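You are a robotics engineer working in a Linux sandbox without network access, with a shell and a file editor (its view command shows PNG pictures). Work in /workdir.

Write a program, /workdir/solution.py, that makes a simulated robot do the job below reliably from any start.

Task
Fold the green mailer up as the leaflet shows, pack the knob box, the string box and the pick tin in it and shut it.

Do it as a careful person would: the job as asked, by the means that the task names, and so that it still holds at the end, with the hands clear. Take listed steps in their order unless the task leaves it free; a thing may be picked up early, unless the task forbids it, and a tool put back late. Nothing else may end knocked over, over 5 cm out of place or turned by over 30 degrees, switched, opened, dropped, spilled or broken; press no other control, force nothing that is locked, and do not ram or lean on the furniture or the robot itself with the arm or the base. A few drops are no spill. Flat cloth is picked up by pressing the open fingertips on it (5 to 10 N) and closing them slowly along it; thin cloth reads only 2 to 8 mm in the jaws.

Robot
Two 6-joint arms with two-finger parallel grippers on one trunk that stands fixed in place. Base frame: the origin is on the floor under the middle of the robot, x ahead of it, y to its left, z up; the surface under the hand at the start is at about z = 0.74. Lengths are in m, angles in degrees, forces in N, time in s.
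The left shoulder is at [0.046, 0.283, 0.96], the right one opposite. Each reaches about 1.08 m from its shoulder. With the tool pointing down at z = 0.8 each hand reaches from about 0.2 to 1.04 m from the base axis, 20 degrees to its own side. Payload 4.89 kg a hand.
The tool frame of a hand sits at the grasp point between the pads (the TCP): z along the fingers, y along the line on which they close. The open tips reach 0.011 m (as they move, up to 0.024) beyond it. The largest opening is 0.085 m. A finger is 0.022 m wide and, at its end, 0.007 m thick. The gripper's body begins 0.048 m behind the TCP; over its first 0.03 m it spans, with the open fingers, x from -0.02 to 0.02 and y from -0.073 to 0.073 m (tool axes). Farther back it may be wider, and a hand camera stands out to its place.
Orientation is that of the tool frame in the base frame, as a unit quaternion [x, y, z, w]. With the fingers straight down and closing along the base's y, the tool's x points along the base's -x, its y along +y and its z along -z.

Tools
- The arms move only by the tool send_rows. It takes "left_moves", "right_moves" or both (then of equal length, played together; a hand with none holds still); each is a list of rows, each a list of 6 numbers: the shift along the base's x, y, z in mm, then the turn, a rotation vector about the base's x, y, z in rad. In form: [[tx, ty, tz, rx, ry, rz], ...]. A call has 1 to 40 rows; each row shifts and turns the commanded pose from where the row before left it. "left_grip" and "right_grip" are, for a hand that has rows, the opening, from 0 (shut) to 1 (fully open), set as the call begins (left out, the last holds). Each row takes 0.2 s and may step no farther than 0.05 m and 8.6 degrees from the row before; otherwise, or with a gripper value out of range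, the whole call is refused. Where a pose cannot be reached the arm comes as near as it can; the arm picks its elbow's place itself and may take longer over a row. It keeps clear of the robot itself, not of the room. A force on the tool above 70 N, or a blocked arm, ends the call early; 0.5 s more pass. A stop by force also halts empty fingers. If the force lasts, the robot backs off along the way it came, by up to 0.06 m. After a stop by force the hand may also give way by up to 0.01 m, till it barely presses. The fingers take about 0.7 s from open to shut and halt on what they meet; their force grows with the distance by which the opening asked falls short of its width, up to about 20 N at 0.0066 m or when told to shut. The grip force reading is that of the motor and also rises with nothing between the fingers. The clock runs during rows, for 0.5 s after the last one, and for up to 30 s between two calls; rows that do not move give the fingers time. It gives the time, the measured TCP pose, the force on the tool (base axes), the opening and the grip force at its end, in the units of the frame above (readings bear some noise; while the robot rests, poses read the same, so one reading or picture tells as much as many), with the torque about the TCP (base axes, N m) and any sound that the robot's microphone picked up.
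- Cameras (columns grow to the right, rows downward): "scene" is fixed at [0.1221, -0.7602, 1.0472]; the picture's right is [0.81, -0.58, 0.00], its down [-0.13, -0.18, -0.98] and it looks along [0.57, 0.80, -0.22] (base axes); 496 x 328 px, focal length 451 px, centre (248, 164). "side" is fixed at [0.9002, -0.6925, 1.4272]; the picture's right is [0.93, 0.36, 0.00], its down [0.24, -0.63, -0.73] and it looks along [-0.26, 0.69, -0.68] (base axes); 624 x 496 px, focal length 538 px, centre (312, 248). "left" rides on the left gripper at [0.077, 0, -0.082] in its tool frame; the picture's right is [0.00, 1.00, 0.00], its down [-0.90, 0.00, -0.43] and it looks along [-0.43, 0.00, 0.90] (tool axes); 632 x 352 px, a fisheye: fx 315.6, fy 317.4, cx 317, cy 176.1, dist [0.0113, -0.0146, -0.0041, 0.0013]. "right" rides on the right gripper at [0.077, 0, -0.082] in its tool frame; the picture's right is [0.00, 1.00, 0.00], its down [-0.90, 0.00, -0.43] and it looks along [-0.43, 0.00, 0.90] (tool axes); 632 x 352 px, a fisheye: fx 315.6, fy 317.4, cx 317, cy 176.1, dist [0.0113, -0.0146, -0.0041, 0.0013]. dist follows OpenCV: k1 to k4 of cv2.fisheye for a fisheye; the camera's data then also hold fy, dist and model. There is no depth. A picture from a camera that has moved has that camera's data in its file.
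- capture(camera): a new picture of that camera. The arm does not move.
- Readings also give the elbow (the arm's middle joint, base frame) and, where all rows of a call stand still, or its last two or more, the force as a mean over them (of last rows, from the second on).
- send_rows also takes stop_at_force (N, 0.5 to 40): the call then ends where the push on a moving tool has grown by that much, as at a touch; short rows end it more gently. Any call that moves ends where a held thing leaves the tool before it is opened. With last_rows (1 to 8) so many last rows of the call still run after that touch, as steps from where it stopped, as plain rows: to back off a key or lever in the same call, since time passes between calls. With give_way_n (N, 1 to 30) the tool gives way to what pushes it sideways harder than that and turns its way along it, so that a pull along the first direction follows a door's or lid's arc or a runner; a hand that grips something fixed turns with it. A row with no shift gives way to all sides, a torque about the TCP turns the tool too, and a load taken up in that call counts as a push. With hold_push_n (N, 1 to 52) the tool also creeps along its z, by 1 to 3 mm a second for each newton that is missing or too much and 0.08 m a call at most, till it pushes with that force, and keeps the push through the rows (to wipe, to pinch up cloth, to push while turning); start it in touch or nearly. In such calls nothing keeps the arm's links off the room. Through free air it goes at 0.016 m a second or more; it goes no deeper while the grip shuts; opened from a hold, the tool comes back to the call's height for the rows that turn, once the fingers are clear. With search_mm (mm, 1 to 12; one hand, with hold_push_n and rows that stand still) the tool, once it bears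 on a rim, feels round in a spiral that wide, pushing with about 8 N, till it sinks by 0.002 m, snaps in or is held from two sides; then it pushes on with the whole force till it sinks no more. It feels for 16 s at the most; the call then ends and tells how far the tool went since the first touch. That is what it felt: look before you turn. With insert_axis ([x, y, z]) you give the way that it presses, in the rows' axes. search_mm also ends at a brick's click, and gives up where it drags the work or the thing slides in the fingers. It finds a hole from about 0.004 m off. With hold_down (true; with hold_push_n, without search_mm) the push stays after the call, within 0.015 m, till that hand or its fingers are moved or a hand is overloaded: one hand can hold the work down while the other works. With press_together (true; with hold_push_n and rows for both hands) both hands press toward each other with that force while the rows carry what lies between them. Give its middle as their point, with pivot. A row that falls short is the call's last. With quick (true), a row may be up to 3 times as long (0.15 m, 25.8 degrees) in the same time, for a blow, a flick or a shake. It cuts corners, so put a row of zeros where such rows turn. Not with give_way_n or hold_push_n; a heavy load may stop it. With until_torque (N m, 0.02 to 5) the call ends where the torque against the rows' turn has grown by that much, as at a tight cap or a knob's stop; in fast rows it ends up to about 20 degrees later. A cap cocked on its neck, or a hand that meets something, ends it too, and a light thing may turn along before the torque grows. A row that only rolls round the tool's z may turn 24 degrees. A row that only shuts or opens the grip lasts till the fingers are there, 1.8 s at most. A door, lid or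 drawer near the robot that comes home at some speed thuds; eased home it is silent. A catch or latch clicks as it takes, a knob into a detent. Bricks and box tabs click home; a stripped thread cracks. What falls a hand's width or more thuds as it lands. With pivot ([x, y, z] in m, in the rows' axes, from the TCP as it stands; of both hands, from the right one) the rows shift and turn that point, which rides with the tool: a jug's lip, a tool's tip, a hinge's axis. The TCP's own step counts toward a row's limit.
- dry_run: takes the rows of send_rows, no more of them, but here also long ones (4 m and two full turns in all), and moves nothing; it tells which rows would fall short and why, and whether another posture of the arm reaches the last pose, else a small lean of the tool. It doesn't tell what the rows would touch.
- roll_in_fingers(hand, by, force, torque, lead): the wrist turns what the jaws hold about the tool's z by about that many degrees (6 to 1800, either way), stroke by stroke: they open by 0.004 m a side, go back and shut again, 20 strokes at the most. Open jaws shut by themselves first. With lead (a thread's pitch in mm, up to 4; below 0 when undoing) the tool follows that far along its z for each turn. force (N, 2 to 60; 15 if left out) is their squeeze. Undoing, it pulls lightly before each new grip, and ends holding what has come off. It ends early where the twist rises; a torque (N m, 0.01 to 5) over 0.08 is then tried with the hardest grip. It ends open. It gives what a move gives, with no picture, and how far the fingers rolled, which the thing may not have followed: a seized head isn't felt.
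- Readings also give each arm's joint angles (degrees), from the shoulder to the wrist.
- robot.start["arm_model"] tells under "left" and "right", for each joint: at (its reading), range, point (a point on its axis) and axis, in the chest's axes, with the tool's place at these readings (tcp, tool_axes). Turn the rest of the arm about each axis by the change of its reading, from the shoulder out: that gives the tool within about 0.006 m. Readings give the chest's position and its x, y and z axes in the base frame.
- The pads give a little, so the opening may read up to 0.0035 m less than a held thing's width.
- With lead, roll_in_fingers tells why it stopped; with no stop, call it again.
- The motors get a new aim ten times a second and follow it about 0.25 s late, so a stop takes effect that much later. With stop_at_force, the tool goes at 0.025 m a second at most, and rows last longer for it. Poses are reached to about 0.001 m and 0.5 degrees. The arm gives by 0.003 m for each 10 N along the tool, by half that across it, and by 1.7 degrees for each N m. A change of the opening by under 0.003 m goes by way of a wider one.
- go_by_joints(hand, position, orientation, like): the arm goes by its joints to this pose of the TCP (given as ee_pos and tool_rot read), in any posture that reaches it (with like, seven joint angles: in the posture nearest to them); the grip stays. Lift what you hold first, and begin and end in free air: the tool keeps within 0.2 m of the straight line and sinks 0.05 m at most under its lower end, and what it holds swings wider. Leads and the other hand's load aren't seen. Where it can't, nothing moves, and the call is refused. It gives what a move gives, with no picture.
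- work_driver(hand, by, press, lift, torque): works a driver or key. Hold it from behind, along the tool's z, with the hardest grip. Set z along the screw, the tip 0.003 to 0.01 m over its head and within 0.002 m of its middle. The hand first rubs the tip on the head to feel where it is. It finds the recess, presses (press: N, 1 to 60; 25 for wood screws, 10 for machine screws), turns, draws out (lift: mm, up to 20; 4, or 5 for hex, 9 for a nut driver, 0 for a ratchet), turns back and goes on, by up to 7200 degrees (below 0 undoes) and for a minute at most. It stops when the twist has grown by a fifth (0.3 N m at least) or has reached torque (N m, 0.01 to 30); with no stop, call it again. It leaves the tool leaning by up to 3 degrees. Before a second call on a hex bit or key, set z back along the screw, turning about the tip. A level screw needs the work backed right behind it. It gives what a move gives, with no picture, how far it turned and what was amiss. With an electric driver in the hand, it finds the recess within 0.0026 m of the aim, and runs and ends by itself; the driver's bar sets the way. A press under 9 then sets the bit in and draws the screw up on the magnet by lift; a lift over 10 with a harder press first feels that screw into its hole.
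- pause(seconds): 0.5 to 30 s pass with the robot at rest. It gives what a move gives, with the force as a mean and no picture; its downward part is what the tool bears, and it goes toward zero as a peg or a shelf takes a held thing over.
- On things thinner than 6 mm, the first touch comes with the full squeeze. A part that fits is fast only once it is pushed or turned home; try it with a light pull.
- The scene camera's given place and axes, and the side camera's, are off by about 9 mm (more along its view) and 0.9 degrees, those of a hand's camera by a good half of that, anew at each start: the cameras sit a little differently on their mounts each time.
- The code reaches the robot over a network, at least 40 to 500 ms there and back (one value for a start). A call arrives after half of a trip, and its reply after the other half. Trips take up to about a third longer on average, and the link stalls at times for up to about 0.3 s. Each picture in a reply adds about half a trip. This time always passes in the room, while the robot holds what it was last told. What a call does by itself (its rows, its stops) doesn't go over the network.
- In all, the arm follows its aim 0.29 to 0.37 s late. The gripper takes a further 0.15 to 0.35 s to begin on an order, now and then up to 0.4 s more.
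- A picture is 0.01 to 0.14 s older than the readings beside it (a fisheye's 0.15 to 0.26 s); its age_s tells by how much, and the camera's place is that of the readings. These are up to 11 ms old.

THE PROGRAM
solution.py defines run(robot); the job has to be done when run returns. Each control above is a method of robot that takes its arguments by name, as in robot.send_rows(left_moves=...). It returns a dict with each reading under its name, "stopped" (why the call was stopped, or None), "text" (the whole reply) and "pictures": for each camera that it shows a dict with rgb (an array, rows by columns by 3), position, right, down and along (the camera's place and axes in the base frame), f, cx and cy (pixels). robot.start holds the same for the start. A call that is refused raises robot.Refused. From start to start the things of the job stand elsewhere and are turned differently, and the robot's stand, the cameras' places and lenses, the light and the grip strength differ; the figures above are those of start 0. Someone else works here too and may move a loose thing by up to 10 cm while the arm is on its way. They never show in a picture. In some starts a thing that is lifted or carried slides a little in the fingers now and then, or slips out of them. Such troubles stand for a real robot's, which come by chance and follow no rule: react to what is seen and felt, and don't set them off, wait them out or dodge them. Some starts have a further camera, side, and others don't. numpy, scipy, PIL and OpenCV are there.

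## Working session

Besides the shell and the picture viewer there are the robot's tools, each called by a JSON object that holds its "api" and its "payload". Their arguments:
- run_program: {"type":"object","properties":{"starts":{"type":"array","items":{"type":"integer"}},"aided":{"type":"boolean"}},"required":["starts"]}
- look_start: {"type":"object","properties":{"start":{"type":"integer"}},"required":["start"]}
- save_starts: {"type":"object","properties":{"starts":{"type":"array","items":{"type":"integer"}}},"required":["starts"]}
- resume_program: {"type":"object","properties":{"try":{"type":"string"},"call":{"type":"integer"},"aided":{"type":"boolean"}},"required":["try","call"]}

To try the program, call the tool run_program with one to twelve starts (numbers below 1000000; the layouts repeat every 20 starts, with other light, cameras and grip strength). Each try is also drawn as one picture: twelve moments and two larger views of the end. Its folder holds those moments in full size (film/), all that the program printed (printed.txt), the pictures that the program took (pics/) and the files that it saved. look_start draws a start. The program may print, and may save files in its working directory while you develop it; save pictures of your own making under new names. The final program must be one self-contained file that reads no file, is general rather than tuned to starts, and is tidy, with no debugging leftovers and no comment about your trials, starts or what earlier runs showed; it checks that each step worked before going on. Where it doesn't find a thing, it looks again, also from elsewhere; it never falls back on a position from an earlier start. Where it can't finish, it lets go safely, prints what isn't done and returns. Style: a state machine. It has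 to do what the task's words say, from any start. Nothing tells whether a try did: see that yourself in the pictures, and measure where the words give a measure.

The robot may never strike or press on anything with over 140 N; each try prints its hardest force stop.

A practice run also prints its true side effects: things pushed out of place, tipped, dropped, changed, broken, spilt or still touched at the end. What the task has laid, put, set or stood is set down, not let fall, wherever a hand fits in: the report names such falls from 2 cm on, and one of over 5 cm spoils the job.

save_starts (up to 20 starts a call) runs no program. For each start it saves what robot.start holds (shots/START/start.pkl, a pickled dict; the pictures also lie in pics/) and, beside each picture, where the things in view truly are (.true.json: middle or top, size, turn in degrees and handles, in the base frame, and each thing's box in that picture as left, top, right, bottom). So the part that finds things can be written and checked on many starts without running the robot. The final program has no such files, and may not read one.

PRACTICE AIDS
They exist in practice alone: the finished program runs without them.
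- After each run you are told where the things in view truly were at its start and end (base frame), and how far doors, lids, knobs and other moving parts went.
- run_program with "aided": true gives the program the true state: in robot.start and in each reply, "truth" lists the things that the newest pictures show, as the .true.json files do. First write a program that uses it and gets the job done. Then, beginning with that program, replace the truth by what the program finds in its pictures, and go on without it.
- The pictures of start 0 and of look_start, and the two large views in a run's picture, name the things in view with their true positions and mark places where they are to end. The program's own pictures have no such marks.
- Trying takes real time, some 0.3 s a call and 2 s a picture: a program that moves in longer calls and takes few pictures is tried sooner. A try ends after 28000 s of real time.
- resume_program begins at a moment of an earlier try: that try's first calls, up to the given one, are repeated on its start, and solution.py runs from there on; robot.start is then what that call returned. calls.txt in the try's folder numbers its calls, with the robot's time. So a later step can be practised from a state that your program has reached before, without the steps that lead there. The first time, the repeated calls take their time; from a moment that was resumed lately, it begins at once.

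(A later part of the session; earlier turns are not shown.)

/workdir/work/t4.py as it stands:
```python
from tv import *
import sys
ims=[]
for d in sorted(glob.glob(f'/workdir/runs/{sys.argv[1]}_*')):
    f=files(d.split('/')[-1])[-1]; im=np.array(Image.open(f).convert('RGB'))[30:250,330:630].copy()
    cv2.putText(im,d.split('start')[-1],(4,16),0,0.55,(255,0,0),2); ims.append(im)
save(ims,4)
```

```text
truly, parts that move: green mailer back wall turns from 90 (shut) to 0 (open) degrees: -0 at the start, -0.1 to 159.8 on the way, 91.2 at the end; green mailer left back ear turns from 90 (shut) to 0 (open) degrees: 0 at the start, -69 to 166.4 on the way, 89.5 at the end; green mailer left outer wall turns from 90 (shut) to 0 (open) degrees: -0 at the start, -0.2 to 90.5 on the way, 89.6 at the end; green mailer lid turns from 90 (shut) to 0 (open) degrees: -0 at the start, -14.9 to 91.4 on the way, 91.3 at the end; green mailer left lid wing turns from 90 (shut) to 0 (open) degrees: 0 at the start, -0.1 to 167.4 on the way, 89.6 at the end; green mailer left wall top turns from 90 (shut) to 0 (open) degrees: -0 at the start, -0.3 to 99 on the way, 86 at the end; green mailer front wall turns from 90 (shut) to 0 (open) degrees: 0 at the start, -0.2 to 157.4 on the way, 89.2 at the end; green mailer left front ear turns from 90 (shut) to 0 (open) degrees: -0 at the start, -65.6 to 167.2 on the way, 89.4 at the end
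The mailer is folded, packed and shut.

start 1208: the program ran to its end; ended at 1269 s after 514 calls; force stops 0; side effects: none; picture: runs/055_start1208/film.png
truly, at the start (base frame, m): green mailer middle [0.444, -0.223, 0.741], turned -126.0 degrees; knob box middle [0.736, 0.028, 0.751], turned -93.0 degrees; green mailer inside top [0.447, -0.225, 0.743], turned -126.0 degrees; string box middle [0.592, 0.126, 0.749], turned 99.0 degrees; pick tin middle [0.459, 0.042, 0.748], turned 109.0 degrees; thumbwheel middle [0.69, 0.21, 0.765], turned -90.0 degrees; thumbwheel middle [0.73, 0.21, 0.765], turned -90.0 degrees; switch tip middle [0.77, 0.21, 0.763], turned -90.0 degrees; thumbwheel block middle [0.73, 0.21, 0.754], turned -90.0 degrees; tailpiece middle [0.56, 0.22, 0.746], turned -93.0 degrees; dome knob middle [0.66, 0.283, 0.749], turned -90.0 degrees; green mailer tuck flap middle [0.638, -0.362, 0.741], turned to -0.0 degrees (shut 90.0, open 0.0); dome knob middle [0.718, 0.283, 0.749], turned -90.0 degrees; green mailer right lid wing middle [0.512, -0.406, 0.741], turned to 0.0 degrees (shut 90.0, open 0.0); green mailer lid middle [0.576, -0.317, 0.741], turned to -0.0 degrees (shut 90.0, open 0.0); saddle bridge middle [0.56, 0.283, 0.747], turned -87.0 degrees
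truly, at the end (base frame, m): green mailer middle [0.493, -0.206, 0.741], turned -86.0 degrees; knob box middle [0.5, -0.199, 0.754], turned 4.0 degrees; green mailer inside top [0.497, -0.205, 0.743], turned -86.0 degrees; string box middle [0.505, -0.252, 0.752], turned -179.0 degrees; pick tin middle [0.497, -0.157, 0.751], turned -176.0 degrees; green mailer right wall top middle [0.499, -0.301, 0.802], turned to 91.7 degrees (shut 90.0, open 0.0); green mailer left wall top middle [0.486, -0.111, 0.803], turned to 88.8 degrees (shut 90.0, open 0.0); green mailer right front ear middle [0.47, -0.302, 0.771], turned to 89.4 degrees (shut 90.0, open 0.0); green mailer right outer wall middle [0.499, -0.304, 0.772], turned to 89.6 degrees (shut 90.0, open 0.0); green mailer right inner wall middle [0.499, -0.297, 0.773], turned to 87.6 degrees (shut 90.0, open 0.0); green mailer right lid wing middle [0.499, -0.291, 0.778], turned to 93.7 degrees (shut 90.0, open 0.0); green mailer left outer wall middle [0.486, -0.107, 0.772], turned to 89.6 degrees (shut 90.0, open 0.0); green mailer left front ear middle [0.457, -0.113, 0.771], turned to 89.7 degrees (shut 90.0, open 0.0); green mailer left inner wall middle [0.487, -0.114, 0.773], turned to 90.5 degrees (shut 90.0, open 0.0); green mailer left lid wing middle [0.488, -0.12, 0.778], turned to 93.3 degrees (shut 90.0, open 0.0); green mailer right back ear middle [0.527, -0.299, 0.77], turned to 89.5 degrees (shut 90.0, open 0.0)
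truly, parts that move: green mailer tuck flap turns from 90 (shut) to 0 (open) degrees: -0 at the start, -0 to 117.5 on the way, 88.3 at the end; green mailer right lid wing turns from 90 (shut) to 0 (open) degrees: 0 at the start, 0 to 164.1 on the way, 93.7 at the end; green mailer lid turns from 90 (shut) to 0 (open) degrees: -0 at the start, -10.7 to 91.4 on the way, 91.2 at the end; green mailer back wall turns from 90 (shut) to 0 (open) degrees: -0 at the start, -0.1 to 157.3 on the way, 91.2 at the end; green mailer right outer wall turns from 90 (shut) to 0 (open) degrees: -0 at the start, -0.2 to 90.4 on the way, 89.6 at the end; green mailer right back ear turns from 90 (shut) to 0 (open) degrees: 0 at the start, -59.7 to 165.4 on the way, 89.5 at the end; green mailer right wall top turns from 90 (shut) to 0 (open) degrees: -0 at the start, -0.3 to 98.8 on the way, 91.7 at the end; green mailer right front ear turns from 90 (shut) to 0 (open) degrees: -0 at the start, -66.2 to 171.6 on the way, 89.4 at the end
The mailer is folded, packed and shut.

start 1210: the program ran to its end; ended at 1059 s after 507 calls; force stops 0; side effects: none; picture: runs/055_start1210/film.png
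truly, at the start (base frame, m): green mailer middle [0.556, -0.23, 0.741], turned -81.0 degrees; knob box middle [0.591, 0.124, 0.751], turned -76.0 degrees; green mailer inside top [0.56, -0.229, 0.743], turned -81.0 degrees; string box middle [0.722, 0.017, 0.749], turned -145.0 degrees; pick tin middle [0.748, 0.111, 0.748], turned -124.0 degrees; tailpiece middle [0.56, 0.22, 0.746], turned -93.0 degrees; thumbwheel middle [0.69, 0.21, 0.765], turned -90.0 degrees; green mailer left inner wall middle [0.525, -0.037, 0.741], turned to -0.0 degrees (shut 90.0, open 0.0); saddle bridge middle [0.56, 0.283, 0.747], turned -87.0 degrees; thumbwheel middle [0.73, 0.21, 0.765], turned -90.0 degrees; green mailer left wall top middle [0.53, -0.069, 0.741], turned to -0.0 degrees (shut 90.0, open 0.0); green mailer right back ear middle [0.654, -0.333, 0.741], turned to 0.0 degrees (shut 90.0, open 0.0); dome knob middle [0.66, 0.283, 0.749], turned -90.0 degrees; thumbwheel block middle [0.73, 0.21, 0.754], turned -90.0 degrees; green mailer right outer wall middle [0.576, -0.358, 0.741], turned to -0.0 degrees (shut 90.0, open 0.0); green mailer right lid wing middle [0.733, -0.313, 0.741], turned to 0.0 degrees (shut 90.0, open 0.0)
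truly, at the end (base frame, m): green mailer middle [0.471, -0.161, 0.741], turned -85.0 degrees; knob box middle [0.476, -0.155, 0.754], turned 6.0 degrees; green mailer inside top [0.475, -0.161, 0.743], turned -85.0 degrees; string box middle [0.482, -0.207, 0.752], turned -175.0 degrees; pick tin middle [0.473, -0.113, 0.751], turned -174.0 degrees; green mailer right wall top middle [0.479, -0.256, 0.803], turned to 89.6 degrees (shut 90.0, open 0.0); green mailer left wall top middle [0.463, -0.067, 0.803], turned to 88.9 degrees (shut 90.0, open 0.0); green mailer right front ear middle [0.45, -0.259, 0.771], turned to 89.4 degrees (shut 90.0, open 0.0); green mailer right outer wall middle [0.479, -0.26, 0.772], turned to 89.5 degrees (shut 90.0, open 0.0); green mailer left front ear middle [0.434, -0.069, 0.771], turned to 89.4 degrees (shut 90.0, open 0.0); green mailer left outer wall middle [0.463, -0.063, 0.772], turned to 89.5 degrees (shut 90.0, open 0.0); green mailer right inner wall middle [0.479, -0.253, 0.773], turned to 89.7 degrees (shut 90.0, open 0.0); green mailer right lid wing middle [0.479, -0.246, 0.778], turned to 95.8 degrees (shut 90.0, open 0.0); green mailer left lid wing middle [0.465, -0.075, 0.778], turned to 90.3 degrees (shut 90.0, open 0.0); green mailer left inner wall middle [0.463, -0.07, 0.773], turned to 90.4 degrees (shut 90.0, open 0.0); green mailer right back ear middle [0.507, -0.254, 0.77], turned to 89.5 degrees (shut 90.0, open 0.0)
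truly, parts that move: green mailer left inner wall turns from 90 (shut) to 0 (open) degrees: -0 at the start, -0 to 99.1 on the way, 90.4 at the end; green mailer left wall top turns from 90 (shut) to 0 (open) degrees: -0 at the start, -0.3 to 98.1 on the way, 88.9 at the end; green mailer right back ear turns from 90 (shut) to 0 (open) degrees: 0 at the start, -57.9 to 168.4 on the way, 89.5 at the end; green mailer right outer wall turns from 90 (shut) to 0 (open) degrees: -0 at the start, -0.2 to 90.5 on the way, 89.5 at the end; green mailer right lid wing turns from 90 (shut) to 0 (open) degrees: 0 at the start, 0 to 170.7 on the way, 95.8 at the end; green mailer right wall top turns from 90 (shut) to 0 (open) degrees: -0 at the start, -0.4 to 98.9 on the way, 89.6 at the end; green mailer back wall turns from 90 (shut) to 0 (open) degrees: -0 at the start, -0 to 157.1 on the way, 91.2 at the end; green mailer right inner wall turns from 90 (shut) to 0 (open) degrees: -0 at the start, -0 to 111.1 on the way, 89.7 at the end
The mailer is folded, packed and shut.

start 1212: the program ran to its end; ended at 1165 s after 537 calls; force stops 0; side effects: none; picture: runs/055_start1212/film.png
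truly, at the start (base frame, m): green mailer middle [0.691, -0.154, 0.741], turned 108.0 degrees; knob box middle [0.805, 0.001, 0.751], turned 169.0 degrees; green mailer inside top [0.687, -0.156, 0.743], turned 108.0 degrees; string box middle [0.387, 0.073, 0.749], turned 78.0 degrees; pick tin middle [0.778, 0.086, 0.748], turned 147.0 degrees; green mailer left lid wing middle [0.571, -0.309, 0.741], turned to 0.0 degrees (shut 90.0, open 0.0); green mailer left back ear middle [0.651, -0.291, 0.741], turned to 0.0 degrees (shut 90.0, open 0.0); green mailer lid middle [0.536, -0.205, 0.741], turned to -0.0 degrees (shut 90.0, open 0.0); green mailer back wall middle [0.613, -0.18, 0.741], turned to -0.0 degrees (shut 90.0, open 0.0); green mailer tuck flap middle [0.464, -0.229, 0.741], turned to -0.0 degrees (shut 90.0, open 0.0); green mailer left outer wall middle [0.731, -0.277, 0.741], turned to -0.0 degrees (shut 90.0, open 0.0); tailpiece middle [0.61, 0.27, 0.746], turned -93.0 degrees; green mailer left wall top middle [0.742, -0.309, 0.741], turned to -0.0 degrees (shut 90.0, open 0.0); green mailer right inner wall middle [0.629, 0.032, 0.741], turned to -0.0 degrees (shut 90.0, open 0.0); green mailer left inner wall middle [0.752, -0.34, 0.741], turned to -0.0 degrees (shut 90.0, open 0.0); green mailer right lid wing middle [0.502, -0.101, 0.741], turned to 0.0 degrees (shut 90.0, open 0.0)
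truly, at the end (base frame, m): green mailer middle [0.491, -0.15, 0.741], turned -86.0 degrees; knob box middle [0.496, -0.142, 0.754], turned -176.0 degrees; green mailer inside top [0.495, -0.15, 0.743], turned -86.0 degrees; string box middle [0.499, -0.196, 0.752], turned 2.0 degrees; pick tin middle [0.494, -0.099, 0.751], turned -176.0 degrees; green mailer right wall top middle [0.498, -0.245, 0.802], turned to 93.1 degrees (shut 90.0, open 0.0); green mailer left wall top middle [0.485, -0.055, 0.803], turned to 84.7 degrees (shut 90.0, open 0.0); green mailer right front ear middle [0.468, -0.247, 0.771], turned to 89.4 degrees (shut 90.0, open 0.0); green mailer right outer wall middle [0.498, -0.248, 0.772], turned to 89.6 degrees (shut 90.0, open 0.0); green mailer left outer wall middle [0.485, -0.052, 0.772], turned to 89.6 degrees (shut 90.0, open 0.0); green mailer left front ear middle [0.456, -0.057, 0.771], turned to 89.4 degrees (shut 90.0, open 0.0); green mailer right inner wall middle [0.498, -0.241, 0.772], turned to 86.3 degrees (shut 90.0, open 0.0); green mailer right lid wing middle [0.498, -0.235, 0.778], turned to 94.1 degrees (shut 90.0, open 0.0); green mailer left inner wall middle [0.485, -0.059, 0.773], turned to 94.6 degrees (shut 90.0, open 0.0); green mailer left lid wing middle [0.486, -0.064, 0.778], turned to 92.2 degrees (shut 90.0, open 0.0); green mailer right back ear middle [0.526, -0.243, 0.77], turned to 89.5 degrees (shut 90.0, open 0.0)
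truly, parts that move: green mailer left lid wing turns from 90 (shut) to 0 (open) degrees: 0 at the start, -0.1 to 171.2 on the way, 92.2 at the end; green mailer left back ear turns from 90 (shut) to 0 (open) degrees: 0 at the start, -67.3 to 165.4 on the way, 89.5 at the end; green mailer lid turns from 90 (shut) to 0 (open) degrees: -0 at the start, -14.4 to 91 on the way, 90.9 at the end; green mailer back wall turns from 90 (shut) to 0 (open) degrees: -0 at the start, -0.1 to 159.3 on the way, 91.2 at the end; green mailer tuck flap turns from 90 (shut) to 0 (open) degrees: -0 at the start, -0 to 116.2 on the way, 88.7 at the end; green mailer left outer wall turns from 90 (shut) to 0 (open) degrees: -0 at the start, -0.9 to 90.4 on the way, 89.6 at the end; green mailer left wall top turns from 90 (shut) to 0 (open) degrees: -0 at the start, -0.3 to 98.8 on the way, 84.7 at the end; green mailer right inner wall turns from 90 (shut) to 0 (open) degrees: -0 at the start, -0 to 110.5 on the way, 86.3 at the end
The mailer is folded, packed and shut.

start 1215: the program ran to its end; ended at 1035 s after 493 calls; force stops 0; side effects: none; picture: runs/055_start1215/film.png
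truly, at the start (base frame, m): green mailer middle [0.66, -0.165, 0.741], turned -125.0 degrees; knob box middle [0.577, 0.1, 0.751], turned -138.0 degrees; green mailer inside top [0.663, -0.168, 0.743], turned -125.0 degrees; string box middle [0.686, 0.131, 0.749], turned 0.0 degrees; pick tin middle [0.834, 0.12, 0.748], turned 91.0 degrees; green mailer right back ear middle [0.657, -0.308, 0.741], turned to 0.0 degrees (shut 90.0, open 0.0); green mailer right wall top middle [0.565, -0.298, 0.741], turned to -0.0 degrees (shut 90.0, open 0.0); green mailer right outer wall middle [0.585, -0.27, 0.741], turned to -0.0 degrees (shut 90.0, open 0.0); green mailer right inner wall middle [0.546, -0.325, 0.741], turned to -0.0 degrees (shut 90.0, open 0.0); green mailer right lid wing middle [0.729, -0.349, 0.741], turned to 0.0 degrees (shut 90.0, open 0.0); green mailer back wall middle [0.727, -0.213, 0.741], turned to -0.0 degrees (shut 90.0, open 0.0); green mailer right front ear middle [0.526, -0.214, 0.741], turned to -0.0 degrees (shut 90.0, open 0.0); tailpiece middle [0.66, 0.27, 0.746], turned -93.0 degrees; saddle bridge middle [0.66, 0.333, 0.747], turned -87.0 degrees; green mailer lid middle [0.792, -0.26, 0.741], turned to -0.0 degrees (shut 90.0, open 0.0); green mailer front wall middle [0.593, -0.118, 0.741], turned to 0.0 degrees (shut 90.0, open 0.0)
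truly, at the end (base frame, m): green mailer middle [0.502, -0.154, 0.741], turned -87.0 degrees; knob box middle [0.507, -0.15, 0.754], turned -179.0 degrees; green mailer inside top [0.506, -0.153, 0.743], turned -87.0 degrees; string box middle [0.515, -0.202, 0.752], turned 3.0 degrees; pick tin middle [0.508, -0.108, 0.751], turned -179.0 degrees; green mailer right wall top middle [0.507, -0.249, 0.803], turned to 89.8 degrees (shut 90.0, open 0.0); green mailer left wall top middle [0.497, -0.058, 0.803], turned to 87.4 degrees (shut 90.0, open 0.0); green mailer right front ear middle [0.478, -0.25, 0.771], turned to 89.4 degrees (shut 90.0, open 0.0); green mailer right outer wall middle [0.507, -0.252, 0.772], turned to 89.5 degrees (shut 90.0, open 0.0); green mailer left outer wall middle [0.496, -0.055, 0.772], turned to 89.6 degrees (shut 90.0, open 0.0); green mailer left front ear middle [0.467, -0.06, 0.771], turned to 89.4 degrees (shut 90.0, open 0.0); green mailer right inner wall middle [0.507, -0.245, 0.773], turned to 89.5 degrees (shut 90.0, open 0.0); green mailer left inner wall middle [0.497, -0.062, 0.773], turned to 91.9 degrees (shut 90.0, open 0.0); green mailer right lid wing middle [0.508, -0.24, 0.778], turned to 92.2 degrees (shut 90.0, open 0.0); green mailer left lid wing middle [0.498, -0.068, 0.778], turned to 92.3 degrees (shut 90.0, open 0.0); green mailer left back ear middle [0.525, -0.057, 0.77], turned to 89.5 degrees (shut 90.0, open 0.0)
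truly, parts that move: green mailer right back ear turns from 90 (shut) to 0 (open) degrees: 0 at the start, -58.4 to 168.2 on the way, 89.5 at the end; green mailer right wall top turns from 90 (shut) to 0 (open) degrees: -0 at the start, -0.4 to 98.7 on the way, 89.8 at the end; green mailer right outer wall turns from 90 (shut) to 0 (open) degrees: -0 at the start, -0.2 to 90.5 on the way, 89.5 at the end; green mailer right inner wall turns from 90 (shut) to 0 (open) degrees: -0 at the start, -0 to 111.1 on the way, 89.5 at the end; green mailer right lid wing turns from 90 (shut) to 0 (open) degrees: 0 at the start, 0 to 165.4 on the way, 92.2 at the end; green mailer back wall turns from 90 (shut) to 0 (open) degrees: -0 at the start, -0.1 to 157.1 on the way, 91.2 at the end; green mailer right front ear turns from 90 (shut) to 0 (open) degrees: -0 at the start, -69.3 to 172 on the way, 89.4 at the end; green mailer lid turns from 90 (shut) to 0 (open) degrees: -0 at the start, -10.6 to 91.4 on the way, 91.3 at the end
The mailer is folded, packed and shut.

start 1218: the program ran to its end; ended at 1090 s after 518 calls; force stops 0; side effects: none; picture: runs/055_start1218/film.png
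truly, at the start (base frame, m): green mailer middle [0.547, -0.188, 0.741], turned 44.0 degrees; knob box middle [0.504, 0.175, 0.751], turned -87.0 degrees; green mailer inside top [0.544, -0.185, 0.743], turned 44.0 degrees; string box middle [0.65, 0.091, 0.749], turned -111.0 degrees; pick tin middle [0.75, 0.121, 0.748], turned 137.0 degrees; green mailer front wall middle [0.603, -0.246, 0.741], turned to 0.0 degrees (shut 90.0, open 0.0); green mailer right lid wing middle [0.512, 0.005, 0.741], turned to 0.0 degrees (shut 90.0, open 0.0); green mailer right front ear middle [0.687, -0.164, 0.741], turned to -0.0 degrees (shut 90.0, open 0.0); green mailer left front ear middle [0.518, -0.327, 0.741], turned to -0.0 degrees (shut 90.0, open 0.0); tailpiece middle [0.61, 0.32, 0.746], turned -93.0 degrees; green mailer right back ear middle [0.575, -0.048, 0.741], turned to 0.0 degrees (shut 90.0, open 0.0); thumbwheel middle [0.74, 0.31, 0.765], turned -90.0 degrees; saddle bridge middle [0.61, 0.383, 0.747], turned -87.0 degrees; green mailer tuck flap middle [0.38, -0.016, 0.741], turned to -0.0 degrees (shut 90.0, open 0.0); green mailer right outer wall middle [0.639, -0.098, 0.741], turned to -0.0 degrees (shut 90.0, open 0.0); green mailer left outer wall middle [0.454, -0.278, 0.741], turned to -0.0 degrees (shut 90.0, open 0.0)
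truly, at the end (base frame, m): green mailer middle [0.493, -0.128, 0.741], turned -84.0 degrees; knob box middle [0.497, -0.122, 0.754], turned 3.0 degrees; green mailer inside top [0.497, -0.128, 0.743], turned -84.0 degrees; string box middle [0.503, -0.174, 0.752], turned -176.0 degrees; pick tin middle [0.497, -0.08, 0.751], turned -177.0 degrees; green mailer right wall top middle [0.503, -0.223, 0.803], turned to 87.0 degrees (shut 90.0, open 0.0); green mailer left wall top middle [0.484, -0.034, 0.803], turned to 86.4 degrees (shut 90.0, open 0.0); green mailer right front ear middle [0.473, -0.226, 0.771], turned to 89.4 degrees (shut 90.0, open 0.0); green mailer right outer wall middle [0.503, -0.226, 0.772], turned to 89.5 degrees (shut 90.0, open 0.0); green mailer right inner wall middle [0.502, -0.219, 0.773], turned to 92.3 degrees (shut 90.0, open 0.0); green mailer right lid wing middle [0.503, -0.214, 0.778], turned to 91.9 degrees (shut 90.0, open 0.0); green mailer left front ear middle [0.455, -0.037, 0.771], turned to 89.4 degrees (shut 90.0, open 0.0); green mailer left outer wall middle [0.484, -0.03, 0.772], turned to 89.6 degrees (shut 90.0, open 0.0); green mailer left lid wing middle [0.486, -0.042, 0.778], turned to 89.8 degrees (shut 90.0, open 0.0); green mailer left inner wall middle [0.485, -0.037, 0.773], turned to 92.9 degrees (shut 90.0, open 0.0); green mailer right back ear middle [0.531, -0.22, 0.77], turned to 89.5 degrees (shut 90.0, open 0.0)
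truly, parts that move: green mailer front wall turns from 90 (shut) to 0 (open) degrees: 0 at the start, 0 to 156.9 on the way, 89.2 at the end; green mailer right lid wing turns from 90 (shut) to 0 (open) degrees: 0 at the start, -0.1 to 171.3 on the way, 91.9 at the end; green mailer right front ear turns from 90 (shut) to 0 (open) degrees: -0 at the start, -63.9 to 170.1 on the way, 89.4 at the end; green mailer left front ear turns from 90 (shut) to 0 (open) degrees: -0 at the start, -63.9 to 168 on the way, 89.4 at the end; green mailer right back ear turns from 90 (shut) to 0 (open) degrees: 0 at the start, -60.8 to 172 on the way, 89.5 at the end; green mailer tuck flap turns from 90 (shut) to 0 (open) degrees: -0 at the start, -0 to 116 on the way, 88.3 at the end; green mailer right outer wall turns from 90 (shut) to 0 (open) degrees: -0 at the start, -0.2 to 90.4 on the way, 89.5 at the end; green mailer left outer wall turns from 90 (shut) to 0 (open) degrees: -0 at the start, -0.2 to 90.4 on the way, 89.6 at the end
The mailer is folded, packed and shut.

start 1219: the program ran to its end; ended at 1055 s after 513 calls; force stops 0; side effects: none; picture: runs/055_start1219/film.png
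truly, at the start (base frame, m): green mailer middle [0.629, -0.132, 0.741], turned 126.0 degrees; knob box middle [0.427, 0.125, 0.751], turned -171.0 degrees; green mailer inside top [0.626, -0.134, 0.743], turned 126.0 degrees; string box middle [0.616, 0.18, 0.749], turned 9.0 degrees; pick tin middle [0.78, 0.157, 0.748], turned -86.0 degrees; green mailer left inner wall middle [0.743, -0.291, 0.741], turned to -0.0 degrees (shut 90.0, open 0.0); green mailer left wall top middle [0.724, -0.264, 0.741], turned to -0.0 degrees (shut 90.0, open 0.0); green mailer left outer wall middle [0.704, -0.237, 0.741], turned to -0.0 degrees (shut 90.0, open 0.0); green mailer left back ear middle [0.632, -0.274, 0.741], turned to 0.0 degrees (shut 90.0, open 0.0); green mailer left lid wing middle [0.56, -0.315, 0.741], turned to 0.0 degrees (shut 90.0, open 0.0); green mailer left front ear middle [0.763, -0.181, 0.741], turned to -0.0 degrees (shut 90.0, open 0.0); tailpiece middle [0.61, 0.27, 0.746], turned -93.0 degrees; saddle bridge middle [0.61, 0.333, 0.747], turned -87.0 degrees; green mailer back wall middle [0.562, -0.18, 0.741], turned to -0.0 degrees (shut 90.0, open 0.0); green mailer lid middle [0.497, -0.227, 0.741], turned to -0.0 degrees (shut 90.0, open 0.0); green mailer front wall middle [0.695, -0.084, 0.741], turned to 0.0 degrees (shut 90.0, open 0.0)
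truly, at the end (base frame, m): green mailer middle [0.495, -0.151, 0.741], turned -86.0 degrees; knob box middle [0.5, -0.146, 0.754], turned -176.0 degrees; green mailer inside top [0.499, -0.151, 0.743], turned -86.0 degrees; string box middle [0.5, -0.198, 0.752], turned 0.0 degrees; pick tin middle [0.495, -0.104, 0.751], turned 4.0 degrees; green mailer right wall top middle [0.501, -0.246, 0.802], turned to 92.8 degrees (shut 90.0, open 0.0); green mailer left wall top middle [0.489, -0.056, 0.803], turned to 85.8 degrees (shut 90.0, open 0.0); green mailer right front ear middle [0.472, -0.248, 0.771], turned to 89.4 degrees (shut 90.0, open 0.0); green mailer right outer wall middle [0.501, -0.25, 0.772], turned to 89.6 degrees (shut 90.0, open 0.0); green mailer left front ear middle [0.459, -0.058, 0.771], turned to 89.4 degrees (shut 90.0, open 0.0); green mailer right lid wing middle [0.501, -0.237, 0.778], turned to 91.5 degrees (shut 90.0, open 0.0); green mailer left outer wall middle [0.488, -0.053, 0.772], turned to 89.6 degrees (shut 90.0, open 0.0); green mailer right inner wall middle [0.501, -0.242, 0.773], turned to 86.6 degrees (shut 90.0, open 0.0); green mailer left lid wing middle [0.49, -0.064, 0.778], turned to 90.1 degrees (shut 90.0, open 0.0); green mailer left inner wall middle [0.489, -0.06, 0.773], turned to 93.5 degrees (shut 90.0, open 0.0); green mailer right back ear middle [0.529, -0.244, 0.77], turned to 89.5 degrees (shut 90.0, open 0.0)
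truly, parts that move: green mailer left inner wall turns from 90 (shut) to 0 (open) degrees: -0 at the start, -0 to 110.6 on the way, 93.5 at the end; green mailer left wall top turns from 90 (shut) to 0 (open) degrees: -0 at the start, -0.3 to 98.9 on the way, 85.8 at the end; green mailer left outer wall turns from 90 (shut) to 0 (open) degrees: -0 at the start, -0.2 to 90.5 on the way, 89.6 at the end; green mailer left back ear turns from 90 (shut) to 0 (open) degrees: 0 at the start, -57.1 to 167.5 on the way, 89.5 at the end; green mailer left lid wing turns from 90 (shut) to 0 (open) degrees: 0 at the start, -0.1 to 168.3 on the way, 90.1 at the end; green mailer left front ear turns from 90 (shut) to 0 (open) degrees: -0 at the start, -66.5 to 170.2 on the way, 89.4 at the end; green mailer back wall turns from 90 (shut) to 0 (open) degrees: -0 at the start, -0.1 to 156.8 on the way, 91.2 at the end; green mailer lid turns from 90 (shut) to 0 (open) degrees: -0 at the start, -9.6 to 91 on the way, 90.9 at the end
The mailer is folded, packed and shut.

start 1213: the program ran to its end; ended at 1107 s after 523 calls; force stops 0; side effects: none; picture: runs/055_start1213/film.png
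truly, at the start (base frame, m): green mailer middle [0.719, -0.035, 0.741], turned 131.0 degrees; knob box middle [0.537, 0.198, 0.751], turned -47.0 degrees; green mailer inside top [0.716, -0.038, 0.743], turned 131.0 degrees; string box middle [0.666, 0.298, 0.749], turned -81.0 degrees; pick tin middle [0.825, 0.222, 0.748], turned 112.0 degrees; green mailer right lid wing middle [0.525, -0.06, 0.741], turned to 0.0 degrees (shut 90.0, open 0.0); green mailer lid middle [0.597, -0.143, 0.741], turned to -0.0 degrees (shut 90.0, open 0.0); green mailer right back ear middle [0.581, 0.0, 0.741], turned to 0.0 degrees (shut 90.0, open 0.0); green mailer tuck flap middle [0.539, -0.193, 0.741], turned to -0.0 degrees (shut 90.0, open 0.0); green mailer back wall middle [0.657, -0.09, 0.741], turned to -0.0 degrees (shut 90.0, open 0.0); green mailer left lid wing middle [0.669, -0.225, 0.741], turned to 0.0 degrees (shut 90.0, open 0.0); green mailer right outer wall middle [0.634, 0.062, 0.741], turned to -0.0 degrees (shut 90.0, open 0.0); green mailer right wall top middle [0.612, 0.087, 0.741], turned to -0.0 degrees (shut 90.0, open 0.0); green mailer left back ear middle [0.736, -0.177, 0.741], turned to 0.0 degrees (shut 90.0, open 0.0); green mailer right inner wall middle [0.59, 0.112, 0.741], turned to -0.0 degrees (shut 90.0, open 0.0); tailpiece middle [0.66, 0.37, 0.746], turned -93.0 degrees
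truly, at the end (base frame, m): green mailer middle [0.495, -0.077, 0.741], turned -86.0 degrees; knob box middle [0.5, -0.071, 0.754], turned 5.0 degrees; green mailer inside top [0.499, -0.076, 0.743], turned -86.0 degrees; string box middle [0.506, -0.122, 0.752], turned 1.0 degrees; pick tin middle [0.5, -0.029, 0.751], turned -176.0 degrees; green mailer right wall top middle [0.502, -0.172, 0.803], turned to 89.0 degrees (shut 90.0, open 0.0); green mailer left wall top middle [0.488, 0.018, 0.803], turned to 87.5 degrees (shut 90.0, open 0.0); green mailer right front ear middle [0.472, -0.174, 0.771], turned to 89.4 degrees (shut 90.0, open 0.0); green mailer right outer wall middle [0.502, -0.175, 0.772], turned to 89.5 degrees (shut 90.0, open 0.0); green mailer right inner wall middle [0.501, -0.168, 0.773], turned to 90.3 degrees (shut 90.0, open 0.0); green mailer right lid wing middle [0.502, -0.161, 0.779], turned to 95.8 degrees (shut 90.0, open 0.0); green mailer left front ear middle [0.458, 0.016, 0.771], turned to 89.4 degrees (shut 90.0, open 0.0); green mailer left outer wall middle [0.488, 0.022, 0.772], turned to 89.5 degrees (shut 90.0, open 0.0); green mailer left inner wall middle [0.488, 0.015, 0.773], turned to 91.8 degrees (shut 90.0, open 0.0); green mailer left lid wing middle [0.49, 0.009, 0.779], turned to 92.1 degrees (shut 90.0, open 0.0); green mailer right back ear middle [0.53, -0.169, 0.77], turned to 89.5 degrees (shut 90.0, open 0.0)
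truly, parts that move: green mailer right lid wing turns from 90 (shut) to 0 (open) degrees: 0 at the start, -0.1 to 167.6 on the way, 95.8 at the end; green mailer lid turns from 90 (shut) to 0 (open) degrees: -0 at the start, -14.7 to 91 on the way, 90.7 at the end; green mailer right back ear turns from 90 (shut) to 0 (open) degrees: 0 at the start, -67.4 to 168.5 on the way, 89.5 at the end; green mailer tuck flap turns from 90 (shut) to 0 (open) degrees: -0 at the start, -0 to 117.6 on the way, 88.8 at the end; green mailer back wall turns from 90 (shut) to 0 (open) degrees: -0 at the start, -0 to 159.4 on the way, 91.3 at the end; green mailer left lid wing turns from 90 (shut) to 0 (open) degrees: 0 at the start, 0 to 164.3 on the way, 92.1 at the end; green mailer right outer wall turns from 90 (shut) to 0 (open) degrees: -0 at the start, -0.2 to 90.4 on the way, 89.5 at the end; green mailer right wall top turns from 90 (shut) to 0 (open) degrees: -0 at the start, -0.2 to 99 on the way, 89 at the end
The mailer is folded, packed and shut.

start 1217: the program ran to its end; ended at 1179 s after 531 calls; force stops 1, the hardest at 70 N; side effects: none; picture: runs/055_start1217/film.png
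truly, at the start (base frame, m): green mailer middle [0.486, -0.126, 0.741], turned 13.0 degrees; knob box middle [0.678, 0.069, 0.751], turned 173.0 degrees; green mailer inside top [0.485, -0.122, 0.743], turned 13.0 degrees; string box middle [0.489, 0.221, 0.749], turned 135.0 degrees; pick tin middle [0.734, 0.208, 0.748], turned -152.0 degrees; thumbwheel middle [0.69, 0.31, 0.765], turned -90.0 degrees; thumbwheel middle [0.73, 0.31, 0.765], turned -90.0 degrees; tailpiece middle [0.56, 0.32, 0.746], turned -93.0 degrees; thumbwheel block middle [0.73, 0.31, 0.754], turned -90.0 degrees; switch tip middle [0.77, 0.31, 0.763], turned -90.0 degrees; green mailer right front ear middle [0.618, -0.179, 0.741], turned to -0.0 degrees (shut 90.0, open 0.0); green mailer front wall middle [0.504, -0.206, 0.741], turned to 0.0 degrees (shut 90.0, open 0.0); dome knob middle [0.66, 0.383, 0.749], turned -90.0 degrees; saddle bridge middle [0.56, 0.383, 0.747], turned -87.0 degrees; dome knob middle [0.718, 0.383, 0.749], turned -90.0 degrees; green mailer right outer wall middle [0.612, -0.097, 0.741], turned to -0.0 degrees (shut 90.0, open 0.0)
truly, at the end (base frame, m): green mailer middle [0.487, -0.136, 0.741], turned -83.0 degrees; knob box middle [0.493, -0.129, 0.754], turned -172.0 degrees; green mailer inside top [0.491, -0.136, 0.743], turned -83.0 degrees; string box middle [0.499, -0.18, 0.752], turned -176.0 degrees; pick tin middle [0.487, -0.088, 0.751], turned -172.0 degrees; green mailer right wall top middle [0.498, -0.231, 0.803], turned to 86.9 degrees (shut 90.0, open 0.0); green mailer left wall top middle [0.477, -0.041, 0.803], turned to 88.1 degrees (shut 90.0, open 0.0); green mailer right front ear middle [0.469, -0.234, 0.771], turned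 to 89.4 degrees (shut 90.0, open 0.0); green mailer right outer wall middle [0.499, -0.234, 0.772], turned to 89.6 degrees (shut 90.0, open 0.0); green mailer left front ear middle [0.447, -0.045, 0.771], turned to 89.4 degrees (shut 90.0, open 0.0); green mailer left outer wall middle [0.476, -0.038, 0.772], turned to 89.5 degrees (shut 90.0, open 0.0); green mailer right inner wall middle [0.498, -0.227, 0.773], turned to 92.4 degrees (shut 90.0, open 0.0); green mailer right lid wing middle [0.498, -0.221, 0.778], turned to 94.0 degrees (shut 90.0, open 0.0); green mailer left inner wall middle [0.477, -0.045, 0.773], turned to 91.2 degrees (shut 90.0, open 0.0); green mailer left lid wing middle [0.479, -0.05, 0.778], turned to 92.4 degrees (shut 90.0, open 0.0); green mailer right back ear middle [0.526, -0.227, 0.77], turned to 89.5 degrees (shut 90.0, open 0.0)
truly, parts that move: green mailer right front ear turns from 90 (shut) to 0 (open) degrees: -0 at the start, -69 to 169 on the way, 89.4 at the end; green mailer front wall turns from 90 (shut) to 0 (open) degrees: 0 at the start, 0 to 158.4 on the way, 89.2 at the end; green mailer right outer wall turns from 90 (shut) to 0 (open) degrees: -0 at the start, -0.2 to 90.4 on the way, 89.6 at the end; green mailer tuck flap turns from 90 (shut) to 0 (open) degrees: -0 at the start, -0 to 117.1 on the way, 88.3 at the end; green mailer left front ear turns from 90 (shut) to 0 (open) degrees: -0 at the start, -69 to 168 on the way, 89.4 at the end; green mailer lid turns from 90 (shut) to 0 (open) degrees: -0 at the start, -13.5 to 91.4 on the way, 91.3 at the end; green mailer left lid wing turns from 90 (shut) to 0 (open) degrees: 0 at the start, -0.1 to 163.6 on the way, 92.4 at the end; green mailer left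 outer wall turns from 90 (shut) to 0 (open) degrees: -0 at the start, -0.2 to 90.4 on the way, 89.5 at the end
Could not turn the mailer to the robot: a move was stopped (stopped in row 30 (right hand): the force on the tool passed its limit at 70 N (the readings are from after the stop); the commanded pose is now the measured one).
The mailer is folded, packed and shut.

start 1202: the program ran to its end; ended at 1095 s after 523 calls; force stops 0; side effects: none; picture: runs/055_start1202/film.png
truly, at the start (base frame, m): green mailer middle [0.721, -0.076, 0.741], turned 75.0 degrees; knob box middle [0.962, -0.126, 0.751], turned -82.0 degrees; green mailer inside top [0.717, -0.074, 0.743], turned 75.0 degrees; string box middle [0.679, 0.175, 0.749], turned 74.0 degrees; pick tin middle [0.913, 0.027, 0.748], turned -16.0 degrees; green mailer left inner wall middle [0.67, -0.265, 0.741], turned to -0.0 degrees (shut 90.0, open 0.0); green mailer left wall top middle [0.679, -0.233, 0.741], turned to -0.0 degrees (shut 90.0, open 0.0); green mailer left outer wall middle [0.687, -0.2, 0.741], turned to -0.0 degrees (shut 90.0, open 0.0); green mailer left back ear middle [0.613, -0.168, 0.741], turned to 0.0 degrees (shut 90.0, open 0.0); green mailer left front ear middle [0.768, -0.21, 0.741], turned to -0.0 degrees (shut 90.0, open 0.0); green mailer left lid wing middle [0.536, -0.139, 0.741], turned to 0.0 degrees (shut 90.0, open 0.0); green mailer back wall middle [0.641, -0.054, 0.741], turned to -0.0 degrees (shut 90.0, open 0.0); green mailer front wall middle [0.8, -0.097, 0.741], turned to 0.0 degrees (shut 90.0, open 0.0); green mailer lid middle [0.564, -0.033, 0.741], turned to -0.0 degrees (shut 90.0, open 0.0); leaflet middle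 [0.978, -0.326, 0.888], turned -135.0 degrees; green mailer tuck flap middle [0.49, -0.014, 0.741], turned to -0.0 degrees (shut 90.0, open 0.0)
truly, at the end (base frame, m): green mailer middle [0.513, -0.132, 0.741], turned -84.0 degrees; knob box middle [0.518, -0.128, 0.754], turned 7.0 degrees; green mailer inside top [0.517, -0.132, 0.743], turned -84.0 degrees; string box middle [0.524, -0.177, 0.752], turned 3.0 degrees; pick tin middle [0.515, -0.086, 0.751], turned 6.0 degrees; green mailer right wall top middle [0.523, -0.227, 0.802], turned to 91.9 degrees (shut 90.0, open 0.0); green mailer left wall top middle [0.503, -0.037, 0.803], turned to 87.5 degrees (shut 90.0, open 0.0); green mailer right front ear middle [0.493, -0.23, 0.771], turned to 89.4 degrees (shut 90.0, open 0.0); green mailer right outer wall middle [0.523, -0.23, 0.772], turned to 89.6 degrees (shut 90.0, open 0.0); green mailer left outer wall middle [0.503, -0.034, 0.772], turned to 89.6 degrees (shut 90.0, open 0.0); green mailer left front ear middle [0.474, -0.041, 0.771], turned to 90.0 degrees (shut 90.0, open 0.0); green mailer right inner wall middle [0.522, -0.223, 0.773], turned to 87.4 degrees (shut 90.0, open 0.0); green mailer right lid wing middle [0.523, -0.217, 0.778], turned to 93.2 degrees (shut 90.0, open 0.0); green mailer left inner wall middle [0.503, -0.041, 0.773], turned to 91.8 degrees (shut 90.0, open 0.0); green mailer left lid wing middle [0.505, -0.046, 0.778], turned to 91.2 degrees (shut 90.0, open 0.0); green mailer right back ear middle [0.551, -0.224, 0.77], turned to 89.5 degrees (shut 90.0, open 0.0)
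truly, parts that move: green mailer left inner wall turns from 90 (shut) to 0 (open) degrees: -0 at the start, -0 to 110.5 on the way, 91.8 at the end; green mailer left wall top turns from 90 (shut) to 0 (open) degrees: -0 at the start, -0.2 to 99.2 on the way, 87.5 at the end; green mailer left outer wall turns from 90 (shut) to 0 (open) degrees: -0 at the start, -0.2 to 90.4 on the way, 89.6 at the end; green mailer left back ear turns from 90 (shut) to 0 (open) degrees: 0 at the start, -66.2 to 167.3 on the way, 89.9 at the end; green mailer left front ear turns from 90 (shut) to 0 (open) degrees: -0 at the start, -70.1 to 172 on the way, 90 at the end; green mailer left lid wing turns from 90 (shut) to 0 (open) degrees: 0 at the start, -0.1 to 170.1 on the way, 91.2 at the end; green mailer back wall turns from 90 (shut) to 0 (open) degrees: -0 at the start, -0.2 to 159 on the way, 91.2 at the end; green mailer front wall turns from 90 (shut) to 0 (open) degrees: 0 at the start, -0.4 to 158.8 on the way, 89.1 at the end
The mailer is folded, packed and shut.
```

```bash
cd /workdir/work; cp /workdir/solution.py bak/final_055.py; cp -r src bak/src_055; cmp /workdir/solution.py /workdir/runs/055_start1202/solution.py && echo same; grep -n -i -E "debug|pickle|open\(|truth|start [0-9]|trial" /workdir/solution.py; grep -n "#" /workdir/solution.py | grep -v -- "-----" | cut -c1-170; python t4.py 055
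```

```text
same
15:TABLE_DEPTH = 700  # As far in as things may lie; the leaflets stand behind that.
200:        # Under warm light, card in the shade hardly looks green; the black fingers tell how warm it is.
456:# `colour` tells an item's pixels by their tint; `contrast` rates a step in log RGB from around it onto it.
533:# Places for two fingertips. On these small panels the table hardly resists a turn.
1066:            ahead = placed(end, (0, 0, self.frame()[2])) @ heading(-12)  # The wrist cannot turn right round.
1403:        if folds["back"] < 45:  # The lid's weight would tip the mailer over while no hand is on it.
1517:        for _ in range(7 if rolled_in else 1):  # Lift the tab over the floor, then draw it down into its slot.
1593:        square = stance((0, -22), heading(-90 - 11 * end))  # Sets the finger's sloping back along the item.
1640:            self.inspect(side, {panel: (72, 120)})  # At less it would be edge-on, and look like the lid's edge.
1674:        if down and self.holds:  # The tuck flap has pushed the front wall out on its way down.
```

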